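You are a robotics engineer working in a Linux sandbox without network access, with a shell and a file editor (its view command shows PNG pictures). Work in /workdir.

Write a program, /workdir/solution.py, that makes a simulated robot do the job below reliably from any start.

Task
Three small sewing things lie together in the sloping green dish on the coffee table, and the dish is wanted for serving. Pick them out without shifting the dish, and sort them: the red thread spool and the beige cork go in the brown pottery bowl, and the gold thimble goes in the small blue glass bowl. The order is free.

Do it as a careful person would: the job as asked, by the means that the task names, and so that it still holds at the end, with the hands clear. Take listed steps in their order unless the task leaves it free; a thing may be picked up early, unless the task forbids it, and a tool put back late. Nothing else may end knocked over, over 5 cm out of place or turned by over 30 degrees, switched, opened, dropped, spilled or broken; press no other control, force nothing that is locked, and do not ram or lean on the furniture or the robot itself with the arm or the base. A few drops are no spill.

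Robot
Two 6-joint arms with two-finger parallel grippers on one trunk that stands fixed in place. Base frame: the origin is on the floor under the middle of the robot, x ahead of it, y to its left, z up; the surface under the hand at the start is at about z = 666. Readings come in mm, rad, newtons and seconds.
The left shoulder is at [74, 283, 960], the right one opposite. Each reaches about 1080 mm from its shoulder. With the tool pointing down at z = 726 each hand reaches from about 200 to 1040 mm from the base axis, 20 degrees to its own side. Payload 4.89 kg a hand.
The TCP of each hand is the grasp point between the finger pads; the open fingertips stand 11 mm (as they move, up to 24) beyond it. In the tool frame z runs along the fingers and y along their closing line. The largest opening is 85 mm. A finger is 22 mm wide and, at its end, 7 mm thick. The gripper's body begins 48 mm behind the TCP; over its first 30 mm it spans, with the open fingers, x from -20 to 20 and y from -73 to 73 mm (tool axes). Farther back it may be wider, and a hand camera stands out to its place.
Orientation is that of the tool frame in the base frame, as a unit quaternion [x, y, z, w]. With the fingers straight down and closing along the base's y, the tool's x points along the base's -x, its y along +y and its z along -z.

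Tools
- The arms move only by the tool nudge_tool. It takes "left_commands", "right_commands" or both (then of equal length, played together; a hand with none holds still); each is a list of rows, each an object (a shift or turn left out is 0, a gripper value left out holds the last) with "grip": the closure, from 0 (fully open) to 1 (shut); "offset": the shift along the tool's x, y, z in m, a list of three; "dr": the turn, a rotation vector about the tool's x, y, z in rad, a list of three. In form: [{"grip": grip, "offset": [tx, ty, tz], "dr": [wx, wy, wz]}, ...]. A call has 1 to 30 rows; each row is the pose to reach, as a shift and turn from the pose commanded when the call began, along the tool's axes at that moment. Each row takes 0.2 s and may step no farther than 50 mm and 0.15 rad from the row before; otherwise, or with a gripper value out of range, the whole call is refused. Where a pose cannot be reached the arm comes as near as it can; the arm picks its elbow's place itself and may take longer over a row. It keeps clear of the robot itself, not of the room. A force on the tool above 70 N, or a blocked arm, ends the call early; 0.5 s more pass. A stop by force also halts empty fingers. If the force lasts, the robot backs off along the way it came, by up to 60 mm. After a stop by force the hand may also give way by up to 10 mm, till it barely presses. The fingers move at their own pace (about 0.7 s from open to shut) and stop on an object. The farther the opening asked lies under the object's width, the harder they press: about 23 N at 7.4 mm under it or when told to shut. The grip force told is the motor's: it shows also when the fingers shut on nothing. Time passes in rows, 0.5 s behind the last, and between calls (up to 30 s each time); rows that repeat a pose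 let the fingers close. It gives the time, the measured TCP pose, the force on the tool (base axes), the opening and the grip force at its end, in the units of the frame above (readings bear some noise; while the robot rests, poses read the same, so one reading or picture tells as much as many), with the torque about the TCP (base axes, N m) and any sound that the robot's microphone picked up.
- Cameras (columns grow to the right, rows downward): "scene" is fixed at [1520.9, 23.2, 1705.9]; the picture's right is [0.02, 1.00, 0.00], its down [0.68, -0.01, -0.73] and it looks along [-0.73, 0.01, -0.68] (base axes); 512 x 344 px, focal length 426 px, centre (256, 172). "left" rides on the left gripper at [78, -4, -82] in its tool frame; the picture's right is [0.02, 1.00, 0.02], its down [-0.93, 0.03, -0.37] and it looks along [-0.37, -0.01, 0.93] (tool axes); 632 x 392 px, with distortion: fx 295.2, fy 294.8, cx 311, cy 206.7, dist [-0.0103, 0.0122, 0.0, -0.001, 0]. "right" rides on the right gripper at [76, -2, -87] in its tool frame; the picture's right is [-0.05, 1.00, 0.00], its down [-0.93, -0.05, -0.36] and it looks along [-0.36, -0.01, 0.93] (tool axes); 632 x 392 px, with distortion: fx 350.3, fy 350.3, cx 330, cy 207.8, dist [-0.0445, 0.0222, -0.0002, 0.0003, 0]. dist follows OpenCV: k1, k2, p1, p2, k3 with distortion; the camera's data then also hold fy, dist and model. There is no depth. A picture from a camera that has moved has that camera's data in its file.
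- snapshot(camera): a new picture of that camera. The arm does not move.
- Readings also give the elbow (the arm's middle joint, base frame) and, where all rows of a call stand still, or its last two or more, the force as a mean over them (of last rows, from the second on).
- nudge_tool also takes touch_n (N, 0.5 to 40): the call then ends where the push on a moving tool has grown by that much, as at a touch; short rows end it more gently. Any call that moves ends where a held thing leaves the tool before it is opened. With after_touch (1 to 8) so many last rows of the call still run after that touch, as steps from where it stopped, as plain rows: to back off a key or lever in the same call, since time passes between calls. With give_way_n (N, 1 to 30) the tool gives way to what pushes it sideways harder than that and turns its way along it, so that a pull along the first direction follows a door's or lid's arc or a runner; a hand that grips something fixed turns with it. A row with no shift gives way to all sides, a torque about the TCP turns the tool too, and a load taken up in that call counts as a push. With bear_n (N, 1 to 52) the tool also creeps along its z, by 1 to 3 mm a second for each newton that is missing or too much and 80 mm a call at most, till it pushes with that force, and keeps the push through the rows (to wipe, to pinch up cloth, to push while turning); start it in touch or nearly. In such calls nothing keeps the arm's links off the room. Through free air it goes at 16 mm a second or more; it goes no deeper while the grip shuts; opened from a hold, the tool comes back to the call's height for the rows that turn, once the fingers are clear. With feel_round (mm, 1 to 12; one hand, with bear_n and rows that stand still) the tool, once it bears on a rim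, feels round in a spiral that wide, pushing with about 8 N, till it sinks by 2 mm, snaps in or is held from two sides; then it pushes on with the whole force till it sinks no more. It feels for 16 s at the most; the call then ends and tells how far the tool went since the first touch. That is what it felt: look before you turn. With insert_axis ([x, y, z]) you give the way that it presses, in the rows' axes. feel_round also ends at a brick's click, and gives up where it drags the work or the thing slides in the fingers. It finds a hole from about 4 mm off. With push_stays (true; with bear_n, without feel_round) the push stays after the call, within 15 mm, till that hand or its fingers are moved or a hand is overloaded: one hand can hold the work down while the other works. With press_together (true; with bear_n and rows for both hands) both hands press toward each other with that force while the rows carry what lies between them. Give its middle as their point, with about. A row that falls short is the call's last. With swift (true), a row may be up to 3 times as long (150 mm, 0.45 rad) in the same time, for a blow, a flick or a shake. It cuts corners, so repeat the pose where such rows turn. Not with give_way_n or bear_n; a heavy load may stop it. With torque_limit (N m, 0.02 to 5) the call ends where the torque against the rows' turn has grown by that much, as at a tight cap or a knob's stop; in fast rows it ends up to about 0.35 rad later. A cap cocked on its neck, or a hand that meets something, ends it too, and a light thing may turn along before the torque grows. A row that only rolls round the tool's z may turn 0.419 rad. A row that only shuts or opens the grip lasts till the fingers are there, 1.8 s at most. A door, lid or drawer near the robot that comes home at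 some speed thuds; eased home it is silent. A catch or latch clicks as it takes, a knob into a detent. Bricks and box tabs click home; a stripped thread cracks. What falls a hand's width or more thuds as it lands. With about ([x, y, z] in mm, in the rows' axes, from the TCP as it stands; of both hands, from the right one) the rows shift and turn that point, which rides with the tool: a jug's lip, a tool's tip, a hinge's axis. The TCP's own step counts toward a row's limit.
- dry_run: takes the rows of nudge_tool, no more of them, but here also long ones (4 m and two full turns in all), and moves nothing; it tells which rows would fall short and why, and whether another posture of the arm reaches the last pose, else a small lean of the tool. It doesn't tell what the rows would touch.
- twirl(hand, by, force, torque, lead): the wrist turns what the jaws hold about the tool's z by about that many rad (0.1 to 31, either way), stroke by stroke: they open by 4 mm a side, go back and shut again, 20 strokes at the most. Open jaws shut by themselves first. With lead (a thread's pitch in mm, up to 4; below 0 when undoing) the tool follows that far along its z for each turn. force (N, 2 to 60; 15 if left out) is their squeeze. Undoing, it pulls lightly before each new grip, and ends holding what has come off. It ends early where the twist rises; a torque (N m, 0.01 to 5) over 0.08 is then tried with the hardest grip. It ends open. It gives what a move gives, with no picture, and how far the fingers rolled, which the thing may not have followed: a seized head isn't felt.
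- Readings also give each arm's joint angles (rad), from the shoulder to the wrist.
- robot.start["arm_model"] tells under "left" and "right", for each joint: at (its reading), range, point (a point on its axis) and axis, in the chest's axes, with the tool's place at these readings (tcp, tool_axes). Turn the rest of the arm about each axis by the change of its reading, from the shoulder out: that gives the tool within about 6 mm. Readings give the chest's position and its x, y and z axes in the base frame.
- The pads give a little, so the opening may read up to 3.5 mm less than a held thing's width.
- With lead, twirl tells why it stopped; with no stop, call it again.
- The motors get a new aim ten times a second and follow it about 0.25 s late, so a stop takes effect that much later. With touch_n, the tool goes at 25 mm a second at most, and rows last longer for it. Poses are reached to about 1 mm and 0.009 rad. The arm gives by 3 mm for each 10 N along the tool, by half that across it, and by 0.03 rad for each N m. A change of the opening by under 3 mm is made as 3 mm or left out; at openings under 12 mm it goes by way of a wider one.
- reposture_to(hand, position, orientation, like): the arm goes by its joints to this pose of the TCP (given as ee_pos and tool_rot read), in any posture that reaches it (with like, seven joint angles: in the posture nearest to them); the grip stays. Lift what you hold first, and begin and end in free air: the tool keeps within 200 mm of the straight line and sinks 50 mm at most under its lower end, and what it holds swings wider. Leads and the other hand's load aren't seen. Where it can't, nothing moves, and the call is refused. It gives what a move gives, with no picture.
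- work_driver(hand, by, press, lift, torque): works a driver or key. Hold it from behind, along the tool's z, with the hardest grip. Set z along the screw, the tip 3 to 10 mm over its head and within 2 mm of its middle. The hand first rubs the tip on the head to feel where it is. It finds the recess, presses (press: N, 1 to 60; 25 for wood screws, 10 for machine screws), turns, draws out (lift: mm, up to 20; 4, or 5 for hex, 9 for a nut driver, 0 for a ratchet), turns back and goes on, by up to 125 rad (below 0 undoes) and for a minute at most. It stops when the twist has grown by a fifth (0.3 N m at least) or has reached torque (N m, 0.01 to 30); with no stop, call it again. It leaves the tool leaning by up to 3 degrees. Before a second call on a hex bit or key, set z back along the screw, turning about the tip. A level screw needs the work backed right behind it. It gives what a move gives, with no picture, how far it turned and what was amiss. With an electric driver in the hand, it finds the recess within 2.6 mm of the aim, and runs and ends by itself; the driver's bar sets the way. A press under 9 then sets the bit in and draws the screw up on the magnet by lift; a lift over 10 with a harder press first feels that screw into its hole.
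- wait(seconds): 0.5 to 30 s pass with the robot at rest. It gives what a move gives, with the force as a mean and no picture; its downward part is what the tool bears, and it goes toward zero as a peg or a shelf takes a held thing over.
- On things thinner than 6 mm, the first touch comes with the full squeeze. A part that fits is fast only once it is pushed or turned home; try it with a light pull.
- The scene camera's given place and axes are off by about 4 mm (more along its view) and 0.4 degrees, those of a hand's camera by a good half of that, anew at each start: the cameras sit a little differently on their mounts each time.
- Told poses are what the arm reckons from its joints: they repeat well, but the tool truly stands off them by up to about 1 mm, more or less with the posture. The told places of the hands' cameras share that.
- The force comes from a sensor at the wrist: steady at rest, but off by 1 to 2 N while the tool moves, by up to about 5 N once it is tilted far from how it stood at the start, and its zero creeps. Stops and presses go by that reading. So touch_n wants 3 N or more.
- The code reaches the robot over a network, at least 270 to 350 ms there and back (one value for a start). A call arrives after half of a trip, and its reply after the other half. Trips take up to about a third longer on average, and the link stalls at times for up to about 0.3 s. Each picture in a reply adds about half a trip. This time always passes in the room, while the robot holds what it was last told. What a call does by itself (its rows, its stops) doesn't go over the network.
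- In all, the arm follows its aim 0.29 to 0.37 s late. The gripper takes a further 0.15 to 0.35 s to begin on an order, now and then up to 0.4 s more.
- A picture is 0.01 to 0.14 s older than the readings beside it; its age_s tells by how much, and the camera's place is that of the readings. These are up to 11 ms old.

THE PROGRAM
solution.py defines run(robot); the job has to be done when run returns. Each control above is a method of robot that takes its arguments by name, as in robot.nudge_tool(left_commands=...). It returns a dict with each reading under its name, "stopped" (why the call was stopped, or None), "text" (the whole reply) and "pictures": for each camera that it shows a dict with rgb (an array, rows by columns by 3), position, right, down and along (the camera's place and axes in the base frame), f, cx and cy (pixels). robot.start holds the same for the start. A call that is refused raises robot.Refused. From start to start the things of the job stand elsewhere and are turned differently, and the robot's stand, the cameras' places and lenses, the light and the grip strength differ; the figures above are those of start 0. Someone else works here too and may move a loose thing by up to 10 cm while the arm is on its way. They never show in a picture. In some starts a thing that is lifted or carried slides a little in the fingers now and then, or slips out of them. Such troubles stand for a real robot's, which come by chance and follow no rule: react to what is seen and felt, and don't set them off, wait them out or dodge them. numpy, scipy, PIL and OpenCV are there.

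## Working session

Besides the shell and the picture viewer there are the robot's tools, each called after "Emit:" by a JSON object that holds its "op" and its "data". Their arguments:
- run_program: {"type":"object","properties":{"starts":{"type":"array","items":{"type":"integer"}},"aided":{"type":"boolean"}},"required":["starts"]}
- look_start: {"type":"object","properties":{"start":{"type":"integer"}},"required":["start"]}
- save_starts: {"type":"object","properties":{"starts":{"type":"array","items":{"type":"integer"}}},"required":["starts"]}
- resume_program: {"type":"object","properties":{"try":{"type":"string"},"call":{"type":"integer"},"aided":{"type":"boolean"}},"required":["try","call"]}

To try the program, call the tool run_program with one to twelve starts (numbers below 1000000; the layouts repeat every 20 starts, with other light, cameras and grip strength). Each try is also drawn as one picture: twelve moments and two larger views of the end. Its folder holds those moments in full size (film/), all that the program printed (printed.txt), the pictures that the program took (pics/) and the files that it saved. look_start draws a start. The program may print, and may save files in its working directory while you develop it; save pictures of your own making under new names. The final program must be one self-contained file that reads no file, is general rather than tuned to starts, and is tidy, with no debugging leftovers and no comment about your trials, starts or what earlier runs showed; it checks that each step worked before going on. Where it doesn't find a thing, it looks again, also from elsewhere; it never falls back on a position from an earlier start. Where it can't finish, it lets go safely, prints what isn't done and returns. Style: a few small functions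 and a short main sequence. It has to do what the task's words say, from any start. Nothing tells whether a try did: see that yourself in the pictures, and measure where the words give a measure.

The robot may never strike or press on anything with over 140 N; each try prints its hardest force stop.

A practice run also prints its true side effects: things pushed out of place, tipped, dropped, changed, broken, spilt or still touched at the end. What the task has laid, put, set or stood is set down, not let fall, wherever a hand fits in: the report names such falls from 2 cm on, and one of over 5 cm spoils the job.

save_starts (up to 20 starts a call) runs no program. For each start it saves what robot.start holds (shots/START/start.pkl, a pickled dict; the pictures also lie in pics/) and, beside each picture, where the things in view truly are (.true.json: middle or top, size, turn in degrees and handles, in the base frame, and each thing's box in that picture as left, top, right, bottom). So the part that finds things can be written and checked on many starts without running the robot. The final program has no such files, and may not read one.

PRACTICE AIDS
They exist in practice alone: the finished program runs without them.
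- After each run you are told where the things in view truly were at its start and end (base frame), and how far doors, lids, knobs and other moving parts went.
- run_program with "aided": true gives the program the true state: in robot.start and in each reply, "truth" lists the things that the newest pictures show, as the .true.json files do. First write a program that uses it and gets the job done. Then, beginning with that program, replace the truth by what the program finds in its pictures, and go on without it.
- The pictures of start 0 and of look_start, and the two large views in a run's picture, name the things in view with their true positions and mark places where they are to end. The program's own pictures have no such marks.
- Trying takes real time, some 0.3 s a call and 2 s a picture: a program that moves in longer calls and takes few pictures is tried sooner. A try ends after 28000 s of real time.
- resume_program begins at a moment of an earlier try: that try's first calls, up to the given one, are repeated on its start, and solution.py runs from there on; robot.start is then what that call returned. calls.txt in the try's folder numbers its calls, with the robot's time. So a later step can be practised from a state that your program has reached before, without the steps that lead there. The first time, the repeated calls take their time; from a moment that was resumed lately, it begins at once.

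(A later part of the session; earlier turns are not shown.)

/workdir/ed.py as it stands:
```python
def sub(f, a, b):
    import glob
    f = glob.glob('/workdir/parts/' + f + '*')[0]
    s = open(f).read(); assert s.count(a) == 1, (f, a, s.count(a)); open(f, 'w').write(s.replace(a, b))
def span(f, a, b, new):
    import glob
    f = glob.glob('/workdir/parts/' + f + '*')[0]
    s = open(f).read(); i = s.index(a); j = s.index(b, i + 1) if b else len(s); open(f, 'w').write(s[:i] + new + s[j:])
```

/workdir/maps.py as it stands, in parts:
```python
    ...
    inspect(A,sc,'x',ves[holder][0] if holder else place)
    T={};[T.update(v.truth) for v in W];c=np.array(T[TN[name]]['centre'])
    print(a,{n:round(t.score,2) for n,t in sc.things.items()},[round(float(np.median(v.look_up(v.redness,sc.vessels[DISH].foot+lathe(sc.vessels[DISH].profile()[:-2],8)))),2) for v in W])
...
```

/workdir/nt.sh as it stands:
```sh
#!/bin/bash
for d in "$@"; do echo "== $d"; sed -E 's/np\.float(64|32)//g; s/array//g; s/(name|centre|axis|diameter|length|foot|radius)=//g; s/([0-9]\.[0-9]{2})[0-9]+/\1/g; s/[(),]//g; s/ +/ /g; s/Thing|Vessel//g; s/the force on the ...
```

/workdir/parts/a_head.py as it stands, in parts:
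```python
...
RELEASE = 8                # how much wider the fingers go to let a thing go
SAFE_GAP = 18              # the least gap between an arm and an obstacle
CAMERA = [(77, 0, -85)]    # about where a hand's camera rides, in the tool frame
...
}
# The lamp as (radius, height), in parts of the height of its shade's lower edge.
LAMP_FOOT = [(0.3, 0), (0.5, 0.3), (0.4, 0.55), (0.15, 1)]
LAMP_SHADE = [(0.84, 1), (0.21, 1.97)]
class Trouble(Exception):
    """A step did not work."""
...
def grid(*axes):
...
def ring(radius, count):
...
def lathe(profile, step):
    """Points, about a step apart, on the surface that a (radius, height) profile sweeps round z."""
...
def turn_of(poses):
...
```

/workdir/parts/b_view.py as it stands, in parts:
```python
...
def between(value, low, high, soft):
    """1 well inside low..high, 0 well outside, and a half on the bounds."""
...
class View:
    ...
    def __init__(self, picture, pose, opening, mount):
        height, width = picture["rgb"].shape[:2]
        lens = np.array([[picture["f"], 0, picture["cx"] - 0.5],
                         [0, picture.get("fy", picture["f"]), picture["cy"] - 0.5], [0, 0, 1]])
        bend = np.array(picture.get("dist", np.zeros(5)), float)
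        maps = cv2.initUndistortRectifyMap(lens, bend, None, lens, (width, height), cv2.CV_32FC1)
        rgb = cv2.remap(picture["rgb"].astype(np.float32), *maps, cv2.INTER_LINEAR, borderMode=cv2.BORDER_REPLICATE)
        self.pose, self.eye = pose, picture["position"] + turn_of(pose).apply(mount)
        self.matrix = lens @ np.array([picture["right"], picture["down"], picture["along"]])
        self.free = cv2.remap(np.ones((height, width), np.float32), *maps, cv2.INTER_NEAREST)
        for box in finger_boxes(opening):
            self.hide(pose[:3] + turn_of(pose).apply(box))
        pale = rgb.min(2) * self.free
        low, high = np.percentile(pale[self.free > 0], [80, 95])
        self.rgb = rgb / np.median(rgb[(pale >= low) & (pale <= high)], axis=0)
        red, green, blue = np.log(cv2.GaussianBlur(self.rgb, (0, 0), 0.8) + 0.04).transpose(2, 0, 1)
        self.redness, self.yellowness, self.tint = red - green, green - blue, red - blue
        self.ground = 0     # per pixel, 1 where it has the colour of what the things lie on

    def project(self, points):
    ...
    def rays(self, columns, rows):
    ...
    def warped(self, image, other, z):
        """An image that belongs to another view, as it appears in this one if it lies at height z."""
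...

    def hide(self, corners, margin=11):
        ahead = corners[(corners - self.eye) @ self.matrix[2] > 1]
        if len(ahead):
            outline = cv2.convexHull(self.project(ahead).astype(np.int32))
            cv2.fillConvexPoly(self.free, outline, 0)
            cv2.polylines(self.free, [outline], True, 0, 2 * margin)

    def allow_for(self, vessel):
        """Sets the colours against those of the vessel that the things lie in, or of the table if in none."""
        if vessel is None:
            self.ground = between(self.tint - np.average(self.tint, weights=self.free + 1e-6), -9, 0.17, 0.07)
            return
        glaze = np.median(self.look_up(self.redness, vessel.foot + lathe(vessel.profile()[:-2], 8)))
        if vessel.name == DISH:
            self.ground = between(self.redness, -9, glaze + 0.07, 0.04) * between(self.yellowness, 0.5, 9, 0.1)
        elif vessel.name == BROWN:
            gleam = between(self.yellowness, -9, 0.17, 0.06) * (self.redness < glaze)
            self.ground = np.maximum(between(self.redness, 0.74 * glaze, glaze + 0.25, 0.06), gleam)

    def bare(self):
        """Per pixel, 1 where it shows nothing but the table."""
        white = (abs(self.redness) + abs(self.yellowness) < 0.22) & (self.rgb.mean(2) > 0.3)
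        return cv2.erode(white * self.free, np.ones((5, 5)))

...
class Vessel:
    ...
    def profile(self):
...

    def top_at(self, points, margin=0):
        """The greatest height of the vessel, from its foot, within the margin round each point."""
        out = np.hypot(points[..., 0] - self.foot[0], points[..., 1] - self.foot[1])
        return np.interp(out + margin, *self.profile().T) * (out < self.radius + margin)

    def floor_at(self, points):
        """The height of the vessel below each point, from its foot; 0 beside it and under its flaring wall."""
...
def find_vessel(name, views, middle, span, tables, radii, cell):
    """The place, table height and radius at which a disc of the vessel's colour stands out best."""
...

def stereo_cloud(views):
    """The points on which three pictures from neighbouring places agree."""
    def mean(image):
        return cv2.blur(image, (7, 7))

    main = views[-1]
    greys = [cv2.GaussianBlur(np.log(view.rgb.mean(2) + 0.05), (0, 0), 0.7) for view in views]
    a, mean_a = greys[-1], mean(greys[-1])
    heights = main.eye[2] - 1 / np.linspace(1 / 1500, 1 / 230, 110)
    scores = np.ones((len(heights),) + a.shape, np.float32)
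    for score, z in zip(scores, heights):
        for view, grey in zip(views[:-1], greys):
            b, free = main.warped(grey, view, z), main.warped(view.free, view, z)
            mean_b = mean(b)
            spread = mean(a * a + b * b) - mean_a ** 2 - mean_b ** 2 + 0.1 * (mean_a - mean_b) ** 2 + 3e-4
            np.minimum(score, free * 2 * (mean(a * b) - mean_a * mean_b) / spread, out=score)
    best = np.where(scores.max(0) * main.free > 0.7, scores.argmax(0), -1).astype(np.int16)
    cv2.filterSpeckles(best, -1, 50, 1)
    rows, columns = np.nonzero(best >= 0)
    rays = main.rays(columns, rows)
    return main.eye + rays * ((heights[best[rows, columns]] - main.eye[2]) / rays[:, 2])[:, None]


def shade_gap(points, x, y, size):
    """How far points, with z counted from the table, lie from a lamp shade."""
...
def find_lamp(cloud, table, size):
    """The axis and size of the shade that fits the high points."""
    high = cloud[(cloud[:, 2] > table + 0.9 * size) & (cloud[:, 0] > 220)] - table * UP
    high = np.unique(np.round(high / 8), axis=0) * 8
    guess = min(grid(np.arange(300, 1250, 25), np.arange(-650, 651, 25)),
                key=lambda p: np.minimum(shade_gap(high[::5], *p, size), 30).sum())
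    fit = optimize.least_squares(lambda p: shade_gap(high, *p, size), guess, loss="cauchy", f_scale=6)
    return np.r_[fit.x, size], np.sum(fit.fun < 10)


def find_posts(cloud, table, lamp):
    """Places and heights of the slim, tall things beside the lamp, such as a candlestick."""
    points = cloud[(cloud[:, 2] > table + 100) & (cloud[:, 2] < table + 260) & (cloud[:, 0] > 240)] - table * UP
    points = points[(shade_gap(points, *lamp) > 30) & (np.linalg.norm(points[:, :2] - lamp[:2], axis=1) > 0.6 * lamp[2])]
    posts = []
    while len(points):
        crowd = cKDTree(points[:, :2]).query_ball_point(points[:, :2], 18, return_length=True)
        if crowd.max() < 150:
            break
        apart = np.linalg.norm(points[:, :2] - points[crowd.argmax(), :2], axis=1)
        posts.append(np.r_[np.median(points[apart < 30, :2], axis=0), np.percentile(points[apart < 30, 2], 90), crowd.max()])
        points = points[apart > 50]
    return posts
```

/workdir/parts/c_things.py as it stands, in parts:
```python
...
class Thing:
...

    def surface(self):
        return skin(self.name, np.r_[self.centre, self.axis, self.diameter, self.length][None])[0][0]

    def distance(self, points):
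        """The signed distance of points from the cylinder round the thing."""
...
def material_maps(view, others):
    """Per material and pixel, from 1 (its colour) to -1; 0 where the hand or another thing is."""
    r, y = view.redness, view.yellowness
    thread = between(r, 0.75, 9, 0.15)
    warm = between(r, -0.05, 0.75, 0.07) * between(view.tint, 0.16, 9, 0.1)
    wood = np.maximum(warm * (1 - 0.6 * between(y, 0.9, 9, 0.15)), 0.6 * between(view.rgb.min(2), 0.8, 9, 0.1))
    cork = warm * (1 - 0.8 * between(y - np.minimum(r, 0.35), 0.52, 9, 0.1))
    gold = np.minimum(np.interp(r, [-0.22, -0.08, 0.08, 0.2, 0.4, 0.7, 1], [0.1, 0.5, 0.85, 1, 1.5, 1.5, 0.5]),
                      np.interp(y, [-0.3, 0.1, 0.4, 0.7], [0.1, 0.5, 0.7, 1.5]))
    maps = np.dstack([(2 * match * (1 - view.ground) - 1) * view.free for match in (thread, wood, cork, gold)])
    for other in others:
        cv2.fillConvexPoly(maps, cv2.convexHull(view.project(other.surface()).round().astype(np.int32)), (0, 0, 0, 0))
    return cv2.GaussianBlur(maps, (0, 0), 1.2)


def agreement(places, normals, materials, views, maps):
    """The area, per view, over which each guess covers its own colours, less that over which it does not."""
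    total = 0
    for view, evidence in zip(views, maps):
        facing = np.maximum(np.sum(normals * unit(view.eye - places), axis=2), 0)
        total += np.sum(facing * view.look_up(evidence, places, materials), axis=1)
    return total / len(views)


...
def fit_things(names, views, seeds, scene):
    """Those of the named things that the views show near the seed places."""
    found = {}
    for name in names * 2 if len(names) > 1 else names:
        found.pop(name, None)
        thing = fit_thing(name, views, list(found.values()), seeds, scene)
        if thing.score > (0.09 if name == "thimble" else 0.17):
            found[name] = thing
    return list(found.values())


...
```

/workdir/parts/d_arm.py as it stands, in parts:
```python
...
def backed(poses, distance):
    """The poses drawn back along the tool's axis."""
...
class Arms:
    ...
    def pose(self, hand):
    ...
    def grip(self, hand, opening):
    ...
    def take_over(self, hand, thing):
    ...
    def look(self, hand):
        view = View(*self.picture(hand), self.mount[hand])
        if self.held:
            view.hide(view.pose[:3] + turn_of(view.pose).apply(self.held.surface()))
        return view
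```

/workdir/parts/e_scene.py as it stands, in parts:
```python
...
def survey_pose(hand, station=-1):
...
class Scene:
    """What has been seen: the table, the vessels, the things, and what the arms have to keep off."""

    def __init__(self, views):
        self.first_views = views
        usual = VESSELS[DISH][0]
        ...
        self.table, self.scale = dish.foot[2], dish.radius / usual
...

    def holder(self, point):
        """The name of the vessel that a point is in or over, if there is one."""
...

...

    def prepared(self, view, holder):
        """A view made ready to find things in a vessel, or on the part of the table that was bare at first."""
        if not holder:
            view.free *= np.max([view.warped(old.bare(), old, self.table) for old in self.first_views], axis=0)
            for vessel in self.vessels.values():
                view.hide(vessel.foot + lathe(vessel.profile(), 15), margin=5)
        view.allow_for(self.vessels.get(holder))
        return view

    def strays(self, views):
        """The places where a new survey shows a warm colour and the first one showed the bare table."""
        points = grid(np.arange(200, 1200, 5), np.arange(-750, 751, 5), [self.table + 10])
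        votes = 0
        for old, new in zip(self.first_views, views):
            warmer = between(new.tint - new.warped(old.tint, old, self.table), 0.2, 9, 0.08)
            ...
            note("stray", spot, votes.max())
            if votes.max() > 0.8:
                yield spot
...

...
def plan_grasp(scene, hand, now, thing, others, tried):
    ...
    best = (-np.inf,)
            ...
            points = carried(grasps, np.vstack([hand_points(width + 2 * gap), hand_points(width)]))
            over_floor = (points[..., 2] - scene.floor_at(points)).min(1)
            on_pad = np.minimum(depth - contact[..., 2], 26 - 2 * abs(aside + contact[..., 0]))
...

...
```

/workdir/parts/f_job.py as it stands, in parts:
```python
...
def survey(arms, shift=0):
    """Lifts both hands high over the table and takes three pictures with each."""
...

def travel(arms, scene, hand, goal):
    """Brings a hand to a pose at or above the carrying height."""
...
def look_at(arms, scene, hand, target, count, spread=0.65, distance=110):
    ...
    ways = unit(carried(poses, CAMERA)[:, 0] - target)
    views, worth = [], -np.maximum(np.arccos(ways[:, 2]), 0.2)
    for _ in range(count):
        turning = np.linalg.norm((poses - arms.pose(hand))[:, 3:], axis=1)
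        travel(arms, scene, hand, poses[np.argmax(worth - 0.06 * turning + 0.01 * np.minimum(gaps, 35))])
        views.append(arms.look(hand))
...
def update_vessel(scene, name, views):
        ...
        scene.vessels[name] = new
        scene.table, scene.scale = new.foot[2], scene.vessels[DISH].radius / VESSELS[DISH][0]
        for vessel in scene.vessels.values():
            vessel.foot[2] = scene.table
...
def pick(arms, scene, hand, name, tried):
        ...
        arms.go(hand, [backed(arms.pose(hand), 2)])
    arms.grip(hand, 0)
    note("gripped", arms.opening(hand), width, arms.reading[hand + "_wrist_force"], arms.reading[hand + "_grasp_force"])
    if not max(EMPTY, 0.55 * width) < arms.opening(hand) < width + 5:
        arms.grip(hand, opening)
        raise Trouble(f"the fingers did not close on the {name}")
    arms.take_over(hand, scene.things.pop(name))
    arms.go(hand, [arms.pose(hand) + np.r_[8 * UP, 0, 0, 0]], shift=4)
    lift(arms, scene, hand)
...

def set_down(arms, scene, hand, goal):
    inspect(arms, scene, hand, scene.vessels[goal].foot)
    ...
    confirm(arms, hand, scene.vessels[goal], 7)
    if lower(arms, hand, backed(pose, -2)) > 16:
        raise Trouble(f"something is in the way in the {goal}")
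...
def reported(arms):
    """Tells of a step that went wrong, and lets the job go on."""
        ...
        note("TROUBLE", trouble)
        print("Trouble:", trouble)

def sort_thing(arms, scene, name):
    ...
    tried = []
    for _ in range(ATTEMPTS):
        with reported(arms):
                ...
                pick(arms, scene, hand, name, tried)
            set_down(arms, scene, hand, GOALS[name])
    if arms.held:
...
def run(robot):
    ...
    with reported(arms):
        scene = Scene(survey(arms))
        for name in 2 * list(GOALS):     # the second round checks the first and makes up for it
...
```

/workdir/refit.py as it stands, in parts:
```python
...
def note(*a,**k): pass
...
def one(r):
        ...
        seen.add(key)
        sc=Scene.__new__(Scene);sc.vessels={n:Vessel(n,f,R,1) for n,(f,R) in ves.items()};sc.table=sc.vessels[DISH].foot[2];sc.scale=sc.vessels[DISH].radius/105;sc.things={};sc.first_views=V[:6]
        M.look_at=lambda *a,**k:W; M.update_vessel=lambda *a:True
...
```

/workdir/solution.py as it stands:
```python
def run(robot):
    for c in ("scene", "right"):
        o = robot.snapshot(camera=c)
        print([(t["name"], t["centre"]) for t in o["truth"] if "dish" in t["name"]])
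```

```bash
cd /workdir && sed -i "s/c=np.array(T\[TN\[name\]\]\['centre'\])/c=sc.things[name].centre if name in sc.things else np.array(T[TN[name]]['centre'])/" maps.py && python maps.py 009_start18:78:cork 009_start2:78:cork 010_start14:109:cork
```

```text
009_start18:78:cork {'cork': np.float64(0.19), 'thimble': np.float64(0.42)} [-0.25, -0.27, -0.24]
009_start2:78:cork {'cork': np.float64(0.24), 'thimble': np.float64(0.53)} [-0.14, -0.12, -0.14]
010_start14:109:cork {'cork': np.float64(0.34), 'thimble': np.float64(0.37)} [-0.2, -0.18, -0.19]
```

View /workdir/pics/o.png

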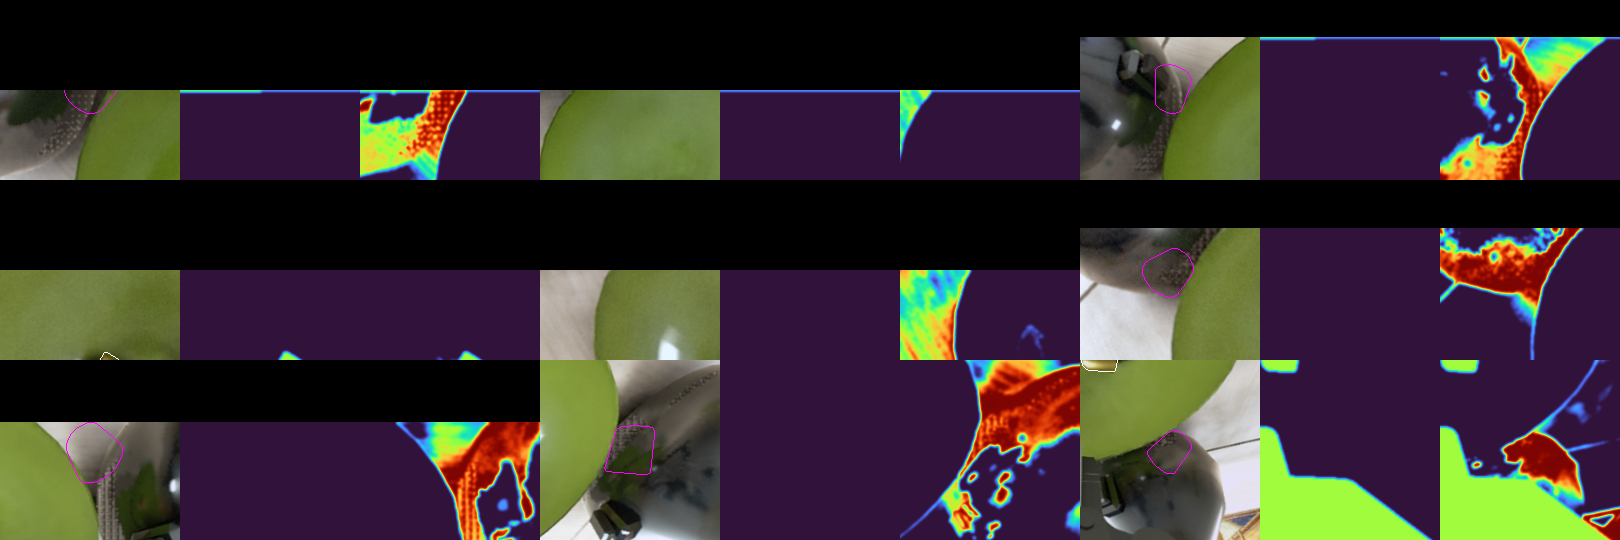

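```bash
cd /workdir && for d in runs/00[789]_* runs/010_*; do echo -n "${d#runs/} "; ./nt.sh $d | grep scene | sed -E "s/.*scene [0-9]+ [0-9.]+ \[[^]]*\]//; s/'[a-z ]*' \[[^]]*\] [0-9.]+ score=//g"; done
python - <<'E'
from ed import *
span('b', '    def hide(self', '    def allow_for', '''    def outline(self, points, margin=0):
        """Per pixel, 1 within the convex outline of the points, widened by a margin in pixels."""
        mask, ahead = np.zeros_like(self.free), points[(points - self.eye) @ self.matrix[2] > 1]
        if len(ahead):
            hull = cv2.convexHull(self.project(ahead).round().astype(np.int32))
            cv2.fillConvexPoly(mask, hull, 1)
            cv2.polylines(mask, [hull], True, 1, 2 * margin + 1)
        return mask

''')
sub('b', 'self.hide(pose[:3] + turn_of(pose).apply(box))', 'self.free *= 1 - self.outline(pose[:3] + turn_of(pose).apply(box), 11)')
sub('d', 'view.hide(view.pose[:3] + turn_of(view.pose).apply(self.held.surface()))', 'view.free *= 1 - view.outline(view.pose[:3] + turn_of(view.pose).apply(self.held.surface()), 11)')
span('c', '    maps = np.dstack', 'def agreement', '''    free = np.prod([view.free] + [1 - view.outline(other.surface()) for other in others], axis=0)
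    maps = np.dstack([(2 * match * (1 - view.ground) - 1) * free for match in (thread, wood, cork, gold)])
    return cv2.GaussianBlur(maps, (0, 0), 1.2)


''')
span('b', '    def allow_for', '    def bare', '''    def confine(self, vessel):
        """Makes the view blind to all but the vessel, and keeps its glaze from passing for a thing."""
        self.free *= self.outline(vessel.surface())
        glaze = np.median(self.redness[self.free > 0]) if self.free.any() else 0
        if vessel.name == DISH:
            self.ground = between(self.redness, -9, glaze + 0.08, 0.04) * between(self.yellowness, 0.5, 9, 0.1)
        elif vessel.name == BROWN:
            gleam = between(self.yellowness, -9, 0.17, 0.06) * (self.redness < glaze)
            self.ground = np.maximum(between(self.redness, 0.8 * glaze, glaze + 0.3, 0.06), gleam)

''')
sub('b', '''    def top_at(self''', '''    def surface(self):
        return self.foot + lathe(self.profile(), 12)

    def top_at(self''')
span('e', '    def prepared', '    def strays', '''    def prepared(self, view, holder):
        """A view made ready to find things in a vessel, or on the part of the table that was bare at first."""
        if holder:
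            view.confine(self.vessels[holder])
            return view
        bare = [view.warped(old.bare(), old, self.table) for old in self.first_views]
        for vessel in self.vessels.values():
            bare.append(view.outline(vessel.foot + ring(vessel.radius + 10, 30)))
            view.free *= 1 - view.outline(vessel.surface(), 5)
        view.free *= np.max(bare, axis=0)
        view.ground = between(view.tint - np.average(view.tint, weights=view.free + 1e-6), -9, 0.17, 0.07)
        return view

''')
sub('e', 'votes.max() > 0.8', 'votes.max() > 0.15')
span('e', '    def __init__(self, views)', '    def holder', '''    def __init__(self, views, vessels):
        self.first_views, self.vessels, self.things = views, vessels, {}
        cloud = np.vstack([stereo_cloud(views[k:k + len(SURVEY)]) for k in range(0, len(views), len(SURVEY))])
        lamp = find_lamp(cloud, self.table, LAMP_HEIGHT * self.scale)
        shapes = [(lamp, lamp[2] * np.array(LAMP_FOOT + LAMP_SHADE))]
        shapes += [(post, [(50, 15), (22, 40), (25, post[2])]) for post in find_posts(cloud, self.table, lamp)]
        fixed = [grid([100, 150], np.arange(-520, 521, 15), [770, 800])]     # the robot's own crossbar
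        fixed += [lathe(shape, 8) + np.r_[at[:2], self.table] for at, shape in shapes]
        parked = lathe([(20, -25), (100, 40), (100, 300)], 15)
        self.obstacles = {hand: cKDTree(np.vstack(fixed + [parked + survey_pose(hand)[:3] * [1, -1, 1]])) for hand in SIDE}
        note("scene", self.table, self.scale, [np.round(at).tolist() for at, _ in shapes], list(self.vessels.values()))

    @property
    def table(self):
        return self.vessels[DISH].foot[2]

    @property
    def scale(self):
        return self.vessels[DISH].radius / VESSELS[DISH][0]

''')
sub('a', 'LAMP_FOOT =', 'LAMP_HEIGHT = 222\nLAMP_FOOT =')
sub('a', "# The lamp as (radius, height), in parts of the height of its shade's lower edge.", "# The usual height of the lamp shade's lower edge, and the lamp as (radius, height) in parts of that.")
sub('b', 'def stereo_cloud', '''def find_vessels(views):
    """The three vessels in views from high above; the dish, as the largest, gives the table's height."""
    sizes = VESSELS[DISH][0] * np.array([0.92, 1, 1.08])
    dish = find_vessel(DISH, views, (650, 0), 560, np.arange(500, 780, 12), sizes, 5)
    dish = find_vessel(DISH, views, dish.foot, 170, dish.foot[2] + np.arange(-14, 15, 2), dish.radius + np.arange(-6, 7, 1.5), 2)
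    bowls = [find_vessel(name, views, (650, 0), 560, dish.foot[2:], VESSELS[name][0] * np.arange(0.86, 1.15, 0.02), 2)
             for name in (BROWN, BLUE)]
    for vessel in [dish] + bowls:
        if vessel.score < 0.2:
            raise Trouble(f"the {vessel.name} is not to be seen")
    return {vessel.name: vessel for vessel in [dish] + bowls}


def stereo_cloud''')
span('b', '    guess = min(grid', 'def find_posts', '''    if len(high) < 150:
        raise Trouble("the lamp is not to be seen")
    guess = min(grid(np.arange(300, 1250, 25), np.arange(-650, 651, 25)),
                key=lambda p: np.minimum(shade_gap(high[::5], *p, size), 30).sum())
    return np.r_[optimize.least_squares(lambda p: shade_gap(high, *p, size), guess, loss="cauchy", f_scale=6).x, size]


''')
sub('b', ', 90), crowd.max()])', ', 90)])')
sub('f', '''        scene.table, scene.scale = new.foot[2], scene.vessels[DISH].radius / VESSELS[DISH][0]
''', '')
sub('f', '''def travel(''', '''def find_scene(arms):
    """Surveys the table, and again from other places if something is not seen."""
    views = []
    for shift in (0, -140, 70):
        with reported(arms):
            views += survey(arms, shift)
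            return Scene(views, find_vessels(views[-2 * len(SURVEY):]))
    raise Trouble("the table is not as the task tells")


def travel(''')
sub('f', '''    views, worth = [], -np.maximum(np.arccos(ways[:, 2]), 0.2)
''', '''    rays = target + 15 * UP + np.arange(10, 70, 10)[:, None, None] * ways
    blocked = sum(np.mean(rays[..., 2] < scene.table + vessel.top_at(rays, 8), axis=0) for vessel in scene.vessels.values())
    views, worth = [], -np.maximum(np.arccos(ways[:, 2]), 0.2)
''')
sub('f', 'np.argmax(worth - 0.06', 'np.argmax(worth - 2 * blocked - 0.06')
sub('e', 'over_floor = (points[..., 2] - scene.floor_at(points)).min(1)', 'over_floor = (points[..., 2] - scene.floor_at(points + LIFT_OFF * UP)).min(1)')
sub('f', 'np.r_[8 * UP, 0, 0, 0]', 'np.r_[LIFT_OFF * UP, 0, 0, 0]')
sub('a', 'SAFE_GAP = 18 ', 'LIFT_OFF = 8               # how far a thing goes straight up first, so that it drags nothing along\nSAFE_GAP = 18 ')
sub('f', 'def set_down(arms, scene, hand, goal):', 'def set_down(arms, scene, hand, goal, leeway):')
sub('f', 'backed(pose, -2)) > 16:', 'backed(pose, -2)) > leeway:')
sub('f', 'for _ in range(ATTEMPTS):', 'for attempt in range(ATTEMPTS):')
sub('f', 'set_down(arms, scene, hand, GOALS[name])', 'set_down(arms, scene, hand, GOALS[name], leeway=16 if attempt < 3 else 32)')
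E
sed -i 's/sc.table=sc.vessels\[DISH\].foot\[2\];sc.scale=sc.vessels\[DISH\].radius\/105;//' refit.py maps.py
export OMP_NUM_THREADS=1 OPENBLAS_NUM_THREADS=1; python refit.py runs/009_* runs/010_* > /tmp/rf.txt; cat > rs.py <<'E'
import re,sys,numpy as np
D={}
for l in open('/tmp/rf.txt'):
    run=l.split()[0]
    for part in l.split(' ',1)[1].split('|'):
        w=part.split()
        if not w: continue
        h=w[0].split(':')[1]
        for x in w[1:]:
            m=re.match(r'([sct])(-?[\d.]+)/(\d+)',x)
            if m: D.setdefault((h,m[1]),[]).append((float(m[2]),int(m[3]),run+':'+w[0]))
            elif not(h=='No' and x.startswith('MISS')): print(run,w[0],x)
for k,a in sorted(D.items()): print(k,len(a),'score min',min(a)[::2],'med %.2f'%np.median([x[0] for x in a]),'err med',np.median([x[1] for x in a]),'max',max(a,key=lambda x:x[1])[1:])
E
python rs.py
```

```text
007_start0  1380 [[444.0 295.0 197.0 684.0]] [0.61 0.47 0.58]
007_start17  1600 [[850.0 -311.0 183.0 897.0]] [0.58 0.73 0.62]
007_start3  1980 [[818.0 222.0 182.0 621.0] [1081.0 17.0 180.0 206.0]] [0.78 0.74 0.71]
008_start15  2090 [[903.0 123.0 189.0 421.0] [1205.0 -170.0 135.0 152.0]] [0.72 0.81 0.65]
008_start7  2010 [[845.0 168.0 170.0 563.0]] [0.79 0.74 0.71]
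009_start13  2512 [[834.0 91.0 172.0 586.0]] [0.72 0.78 0.71]
009_start16  2105 [[907.0 136.0 171.0 474.0]] [0.79 0.75 0.73]
009_start18  2248 [[865.0 -250.0 197.0 781.0]] [0.59 0.79 0.73]
009_start2  1445 [[447.0 322.0 187.0 769.0]] [0.57 0.73 0.70]
009_start4  1544 [[928.0 45.0 197.0 573.0]] [0.71 0.52 0.63]
009_start7  2121 [[844.0 168.0 170.0 625.0]] [0.79 0.74 0.71]
010_start1  2449 [[886.0 159.0 185.0 709.0]] [0.80 0.63 0.68]
010_start11  2573 [[846.0 284.0 197.0 630.0] [1141.0 14.0 242.0 159.0]] [0.78 0.77 0.70]
010_start14  1875 [[857.0 52.0 185.0 790.0] [1109.0 -285.0 212.0 175.0]] [0.77 0.75 0.71]
010_start5  1111 [[520.0 328.0 203.0 917.0]] [0.58 0.52 0.74]
010_start8  2772 [[894.0 211.0 187.0 430.0]] [0.79 0.68 0.71]
010_start9  2440 [[869.0 261.0 182.0 643.0]] [0.78 0.67 0.71]
010_start14 77:br FALSE-thimble0.13
('No', 'c') 4 score min (0.77, '010_start11:107:No') med 0.79 err med 1.0 max (1, '010_start1:104:No')
('No', 's') 9 score min (0.49, '010_start14:38:No') med 0.60 err med 1.0 max (3, '010_start9:59:No')
('No', 't') 4 score min (0.58, '010_start8:125:No') med 0.66 err med 1.0 max (2, '010_start1:184:No')
('bl', 't') 10 score min (0.4, '010_start11:199:bl') med 0.53 err med 1.0 max (3, '009_start18:100:bl')
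('br', 'c') 12 score min (0.35, '009_start4:73:br') med 0.57 err med 2.0 max (9, '009_start4:73:br')
('br', 's') 22 score min (0.62, '010_start5:129:br') med 0.71 err med 2.0 max (3, '009_start13:45:br')
('gr', 'c') 24 score min (0.45, '009_start18:22:gr') med 0.69 err med 1.0 max (2, '009_start13:22:gr')
('gr', 's') 12 score min (0.36, '010_start9:22:gr') med 0.48 err med 1.0 max (2, '009_start13:22:gr')
('gr', 't') 36 score min (0.24, '009_start16:51:gr') med 0.59 err med 2.0 max (10, '009_start4:22:gr')
```

```bash
cd /workdir && python - <<'E'
from ed import *
sub('c', 'if thing.score > (0.09 if name == "thimble" else 0.17):', 'if thing.score > 0.18:')
sub('f', 'scene = Scene(survey(arms))', 'scene = find_scene(arms)')
sub('f', '''    arms.grip(hand, 0)
''', '''    arms.grip(hand, 0)
    del scene.things[name]
''')
sub('f', 'arms.take_over(hand, scene.things.pop(name))', 'arms.take_over(hand, thing)')
E
cat parts/*.py inj.py rec.py > solution.py; sed -i 's/^        print("Trouble:", trouble)/        pass/' solution.py; python -c "import solution"
```

```text
(no output)
```

Emit:
{"op": "run_program", "data": {"starts": [5,9,14,3,12,10], "aided": true}}

```text
start 5: the program ran to its end; ended at 574 s after 226 calls; force stops 0; side effects: none; picture: runs/015_start5/film.png
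truly, at the start (base frame, mm): thread spool middle [821.0, 190.0, 703.0], turned 176.0 degrees; porridge bowl middle [878.0, -211.0, 705.0], turned 97.0 degrees; cork middle [819.0, 228.0, 695.0], turned -169.0 degrees; thimble middle [800.0, 213.0, 690.0], turned -122.0 degrees; tea light bowl middle [627.0, -68.0, 701.0], turned 85.0 degrees; candlestick middle [527.0, 328.0, 771.0], turned 167.0 degrees; pebble middle [590.0, 217.0, 686.0], turned -95.0 degrees; pebble middle [635.0, 132.0, 686.0], turned -130.0 degrees; table lamp middle [795.0, 429.0, 900.0], turned 176.0 degrees; table lamp switch middle [838.0, 332.0, 744.0], turned to -0.0 degrees (shut 0.0, open 20.0); reading glasses middle [508.0, 516.0, 690.0], turned -98.0 degrees
truly, at the end (base frame, mm): thread spool middle [866.0, -209.0, 702.0], turned 180.0 degrees; porridge bowl middle [878.0, -211.0, 705.0], turned 97.0 degrees; cork middle [902.0, -212.0, 695.0], turned -151.0 degrees; thimble middle [628.0, -68.0, 691.0], turned 86.0 degrees; tea light bowl middle [627.0, -68.0, 701.0], turned 85.0 degrees
truly, parts that move: table lamp switch turns from 0 (shut) to 20 (open) degrees: -0 at the start, -0 to -0 on the way, -0 at the end
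The spool is in the brown bowl.
The cork is in the brown bowl.
The thimble is in the blue bowl.

start 9: the program ran to its end; ended at 453 s after 188 calls; force stops 0; side effects: none; picture: runs/015_start9/film.png
truly, at the start (base frame, mm): thread spool middle [778.0, -108.0, 684.0], turned 94.0 degrees; porridge bowl middle [397.0, -182.0, 686.0], turned 131.0 degrees; cork middle [812.0, -107.0, 677.0], turned 96.0 degrees; thimble middle [797.0, -90.0, 671.0], turned 177.0 degrees; tea light bowl middle [577.0, 155.0, 682.0], turned -155.0 degrees; pebble middle [722.0, 119.0, 667.0], turned 158.0 degrees; glazed dish middle [795.0, -105.0, 678.0], turned 96.0 degrees; table lamp switch middle [918.0, -98.0, 724.0], turned to -0.0 degrees (shut 0.0, open 20.0); candlestick middle [869.0, 261.0, 746.0], turned 58.0 degrees; pebble middle [779.0, 60.0, 667.0], turned 71.0 degrees; table lamp middle [1004.0, -40.0, 878.0], turned 96.0 degrees
truly, at the end (base frame, mm): thread spool middle [409.0, -192.0, 675.0], turned -62.0 degrees; porridge bowl middle [397.0, -182.0, 686.0], turned 131.0 degrees; cork middle [387.0, -165.0, 674.0], turned -32.0 degrees; thimble middle [577.0, 157.0, 671.0], turned -145.0 degrees; tea light bowl middle [577.0, 155.0, 682.0], turned -155.0 degrees
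truly, parts that move: table lamp switch turns from 0 (shut) to 20 (open) degrees: -0 at the start, -0 to -0 on the way, -0 at the end
The spool is in the brown bowl.
The cork is in the brown bowl.
The thimble is in the blue bowl.

start 14: the program ran to its end; ended at 507 s after 212 calls; force stops 0; side effects: none; picture: runs/015_start14/film.png
truly, at the start (base frame, mm): thread spool middle [732.0, -249.0, 671.0], turned 82.0 degrees; porridge bowl middle [451.0, -296.0, 673.0], turned -95.0 degrees; cork middle [762.0, -264.0, 664.0], turned -6.0 degrees; thimble middle [757.0, -232.0, 658.0], turned -177.0 degrees; tea light bowl middle [556.0, 247.0, 669.0], turned -130.0 degrees; glazed dish middle [749.0, -249.0, 665.0], turned 84.0 degrees; table lamp switch middle [869.0, -267.0, 710.0], turned to -0.0 degrees (shut 0.0, open 20.0); table lamp middle [964.0, -228.0, 862.0], turned 84.0 degrees; pebble middle [672.0, -86.0, 655.0], turned 131.0 degrees; pebble middle [738.0, -105.0, 655.0], turned 171.0 degrees; candlestick middle [858.0, 53.0, 731.0], turned 29.0 degrees
truly, at the end (base frame, mm): thread spool middle [451.0, -281.0, 662.0], turned 62.0 degrees; porridge bowl middle [451.0, -296.0, 673.0], turned -95.0 degrees; cork middle [442.0, -316.0, 660.0], turned 57.0 degrees; thimble middle [556.0, 249.0, 658.0], turned 103.0 degrees; tea light bowl middle [556.0, 247.0, 669.0], turned -130.0 degrees
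truly, parts that move: table lamp switch turns from 0 (shut) to 20 (open) degrees: -0 at the start, -0 to -0 on the way, -0 at the end
The spool is in the brown bowl.
The cork is in the brown bowl.
The thimble is in the blue bowl.

start 3: the program ran to its end; ended at 384 s after 145 calls; force stops 0; side effects: none; picture: runs/015_start3/film.png
truly, at the start (base frame, mm): thread spool middle [760.0, -81.0, 660.0], turned 112.0 degrees; porridge bowl middle [598.0, 241.0, 660.0], turned -45.0 degrees; cork middle [779.0, -98.0, 651.0], turned 179.0 degrees; thimble middle [769.0, -65.0, 645.0], turned -173.0 degrees; tea light bowl middle [506.0, 5.0, 656.0], turned 18.0 degrees; pebble middle [756.0, 160.0, 643.0], turned 175.0 degrees; candlestick middle [824.0, 229.0, 717.0], turned 112.0 degrees; pebble middle [668.0, 44.0, 643.0], turned 75.0 degrees; glazed dish middle [764.0, -86.0, 652.0], turned 94.0 degrees; table lamp switch middle [881.0, -83.0, 697.0], turned to -0.0 degrees (shut 0.0, open 20.0); table lamp middle [965.0, -30.0, 843.0], turned 94.0 degrees
truly, at the end (base frame, mm): thread spool middle [591.0, 245.0, 650.0], turned 175.0 degrees; porridge bowl middle [599.0, 240.0, 660.0], turned -46.0 degrees; cork middle [620.0, 241.0, 648.0], turned 166.0 degrees; thimble middle [505.0, 7.0, 645.0], turned -70.0 degrees; tea light bowl middle [506.0, 5.0, 656.0], turned 18.0 degrees
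truly, parts that move: table lamp switch turns from 0 (shut) to 20 (open) degrees: -0 at the start, -0 to -0 on the way, -0 at the end
The spool is in the brown bowl.
The cork is in the brown bowl.
The thimble is in the blue bowl.

start 12: the program ran to its end; ended at 503 s after 192 calls; force stops 0; side effects: none; picture: runs/015_start12/film.png
truly, at the start (base frame, mm): thread spool middle [484.0, -152.0, 672.0], turned -2.0 degrees; porridge bowl middle [498.0, 186.0, 673.0], turned 180.0 degrees; cork middle [470.0, -183.0, 665.0], turned -59.0 degrees; thimble middle [503.0, -173.0, 658.0], turned 95.0 degrees; tea light bowl middle [706.0, 52.0, 669.0], turned -170.0 degrees; table lamp middle [520.0, -384.0, 864.0], turned -1.0 degrees; glazed dish middle [484.0, -169.0, 666.0], turned -1.0 degrees; pebble middle [619.0, -107.0, 655.0], turned -11.0 degrees
truly, at the end (base frame, mm): thread spool middle [502.0, 195.0, 663.0], turned 60.0 degrees; porridge bowl middle [498.0, 186.0, 673.0], turned 180.0 degrees; cork middle [487.0, 166.0, 667.0], turned -52.0 degrees; thimble middle [704.0, 50.0, 658.0], turned -106.0 degrees; tea light bowl middle [706.0, 52.0, 669.0], turned -170.0 degrees
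truly, parts that move: table lamp switch turns from 0 (shut) to 20 (open) degrees: -0 at the start, -0 to -0 on the way, -0 at the end
The spool is in the brown bowl.
The cork is in the brown bowl.
The thimble is in the blue bowl.

start 10: the program ran to its end; ended at 513 s after 188 calls; force stops 0; side effects: none; picture: runs/015_start10/film.png
truly, at the start (base frame, mm): thread spool middle [783.0, -129.0, 632.0], turned 88.0 degrees; porridge bowl middle [648.0, 302.0, 630.0], turned -4.0 degrees; cork middle [807.0, -143.0, 622.0], turned 48.0 degrees; thimble middle [795.0, -122.0, 616.0], turned -165.0 degrees; tea light bowl middle [548.0, -317.0, 627.0], turned -144.0 degrees; candlestick middle [867.0, 138.0, 687.0], turned 57.0 degrees; pebble middle [777.0, 81.0, 613.0], turned -148.0 degrees; glazed dish middle [790.0, -134.0, 623.0], turned 88.0 degrees; pebble middle [725.0, -7.0, 613.0], turned 115.0 degrees; table lamp switch middle [902.0, -144.0, 665.0], turned to -0.0 degrees (shut 0.0, open 20.0)
truly, at the end (base frame, mm): thread spool middle [655.0, 313.0, 627.0], turned 64.0 degrees; porridge bowl middle [648.0, 302.0, 630.0], turned -4.0 degrees; cork middle [640.0, 289.0, 621.0], turned -74.0 degrees; thimble middle [550.0, -317.0, 620.0], turned -94.0 degrees; tea light bowl middle [548.0, -317.0, 627.0], turned -144.0 degrees
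truly, parts that move: table lamp switch turns from 0 (shut) to 20 (open) degrees: -0 at the start, -0 to -0 on the way, -0 at the end
The spool is in the brown bowl.
The cork is in the brown bowl.
The thimble is in the blue bowl.
```

```bash
cd /workdir && python rep.py -b runs/012_* | grep -v -e "on purpose" -e inject -e "stray.* 0.0$" | cut -c1-450
```

```text
Traceback (most recent call last):
  File "/workdir/rep.py", line 6, in <module>
    L=pickle.load(open(r+'/log.pkl','rb'));K=pickle.load(open(r+'/keep.pkl','rb'))
                  ~~~~^^^^^^^^^^^^^^^^^^^
FileNotFoundError: [Errno 2] No such file or directory: 'runs/012_*/log.pkl'
```

```bash
cd /workdir && ls && wc -l parts/* && python rep.py -b runs/015_* | grep -v -e "on purpose" -e inject -e "stray.* 0.0$" | head -200
```

```text
dev.py
ed.py
held.py
hist.py
inj.py
maps.py
nt.sh
ov.py
parts
parts_v1
pics
probe_blue.py
rec.py
refit.py
rep.py
rs.py
runs
shots
show.py
solution.py
st.py
start0
t1.py
t10.py
t11.py
t12.py
t13.py
t2.py
t3.py
t4.py
t5.py
t6.py
t7.py
t8.py
t9.py
tr.py
   97 parts/a_head.py
  227 parts/b_view.py
  136 parts/c_things.py
  117 parts/d_arm.py
  196 parts/e_scene.py
  249 parts/f_job.py
 1022 total
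== runs/015_start10 189 glazed dish 0mm 0deg@184
   22:gr s0.47/3 c0.62/2 t0.25/3 | 39:No s0.51/1 | 53:No s0.50/2 | 65:br | 76:br s0.47/1 | 83:gr c0.81/2 t0.78/2 | 99:No c0.64/2 | 111:br s0.42/2 | 124:br s0.51/1 c0.37/2 | 130:gr t0.49/2 | 147:No t0.59/1 | 159:bl | 170:bl t0.36/3 | 175:br s0.52/1 c0.36/2 | 179:br s0.47/1 c0.38/2 | 184:bl t0.34/3
   ![46] TROUBLE the fingers did not close on the spool
== runs/015_start12 193 glazed dish 0mm 0deg@188
   22:gr s0.44/2 c0.53/1 t0.62/2 | 38:No | 61:gr s0.58/2 c0.52/1 t0.60/2 | 73:br | 84:br s0.66/2 | 90:gr c0.78/1 t0.52/1 | 107:No c0.80/1 | 119:br s0.71/2 | 130:br s0.66/2 c0.50/3 | 136:gr t0.28/1 | 153:No t0.50/2 | 165:bl | 176:bl t0.52/2 | 180:br s0.66/3 c0.49/6 | 184:br s0.71/4 c0.53/3 | 188:bl t0.48/2
   ![55] stray [ 235. -710. 651.] 0.1
== runs/015_start14 213 glazed dish 1mm 0deg@204
   22:gr s0.46/0 c0.79/1 t0.70/1 | 38:No s0.64/3 | 50:br | 61:br s0.72/2 | 67:gr c0.77/1 t0.52/1 | 83:No | 106:gr c0.84/1 t0.54/2 | 118:br s0.75/2 | 129:br s0.75/3 c0.45/3 | 135:gr t0.34/1 | 150:bl | 173:No t0.59/2 | 185:bl | 196:bl t0.48/2 | 200:br s0.80/3 c0.56/3 | 204:br s0.75/2 c0.50/4 | 208:bl t0.48/2
   ![100] stray [ 740. -285. 650.] 1.1
   ![167] stray [555. 85. 650.] 5.5
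== runs/015_start3 146 glazed dish 1mm 0deg@141; porridge bowl 1mm -1deg@145
   22:gr s0.51/1 c0.63/2 t0.28/2 | 38:br s0.74/4 | 44:gr c0.82/2 t0.63/1 | 60:No c0.89/2 | 72:br s0.73/2 | 83:br s0.74/3 c0.73/2 | 89:gr t0.52/2 | 106:No t0.42/3 | 118:bl | 129:bl t0.59/3 | 133:br s0.74/4 c0.65/3 | 137:br s0.73/6 c0.67/3 | 141:bl t0.55/4
== runs/015_start5 227 glazed dish 0mm 0deg@222
   22:gr s0.48/1 c0.59/1 t0.63/1 | 38:No | 61:gr s0.70/2 c0.73/1 t0.53/3 | 73:br | 84:br MISSED-spool | 107:gr c0.72/1 t0.42/2 | 111:br s0.37/1 | 117:gr c0.71/2 t0.44/3 | 133:gr c0.83/2 t0.47/2 | 145:br s0.26/2 | 156:br s0.22/1 c0.65/3 | 162:gr t0.29/3 | 178:No t0.21/11 | 187:No t0.57/2 | 199:bl | 210:bl t0.39/1 | 214:br s0.27/3 c0.67/3 | 218:br s0.23/3 c0.67/4 | 222:bl t0.39/2
   ![181] TROUBLE the thimble is not where it was
== runs/015_start9 189 glazed dish 0mm 0deg@184
   22:gr s0.35/3 c0.58/2 t0.84/1 | 36:br | 59:No s0.66/1 | 71:br | 82:br s0.68/1 | 88:gr c0.83/2 t0.97/1 | 104:No c0.75/1 | 116:br s0.71/1 | 127:br s0.70/1 c0.68/2 | 133:gr t0.67/1 | 149:No t0.86/1 | 161:bl | 172:bl t0.68/2 | 176:br s0.73/2 c0.63/1 | 180:br s0.70/2 c0.67/2 | 184:bl t0.67/1
   ![53] stray [ 525. -170. 665.] 6.0
```

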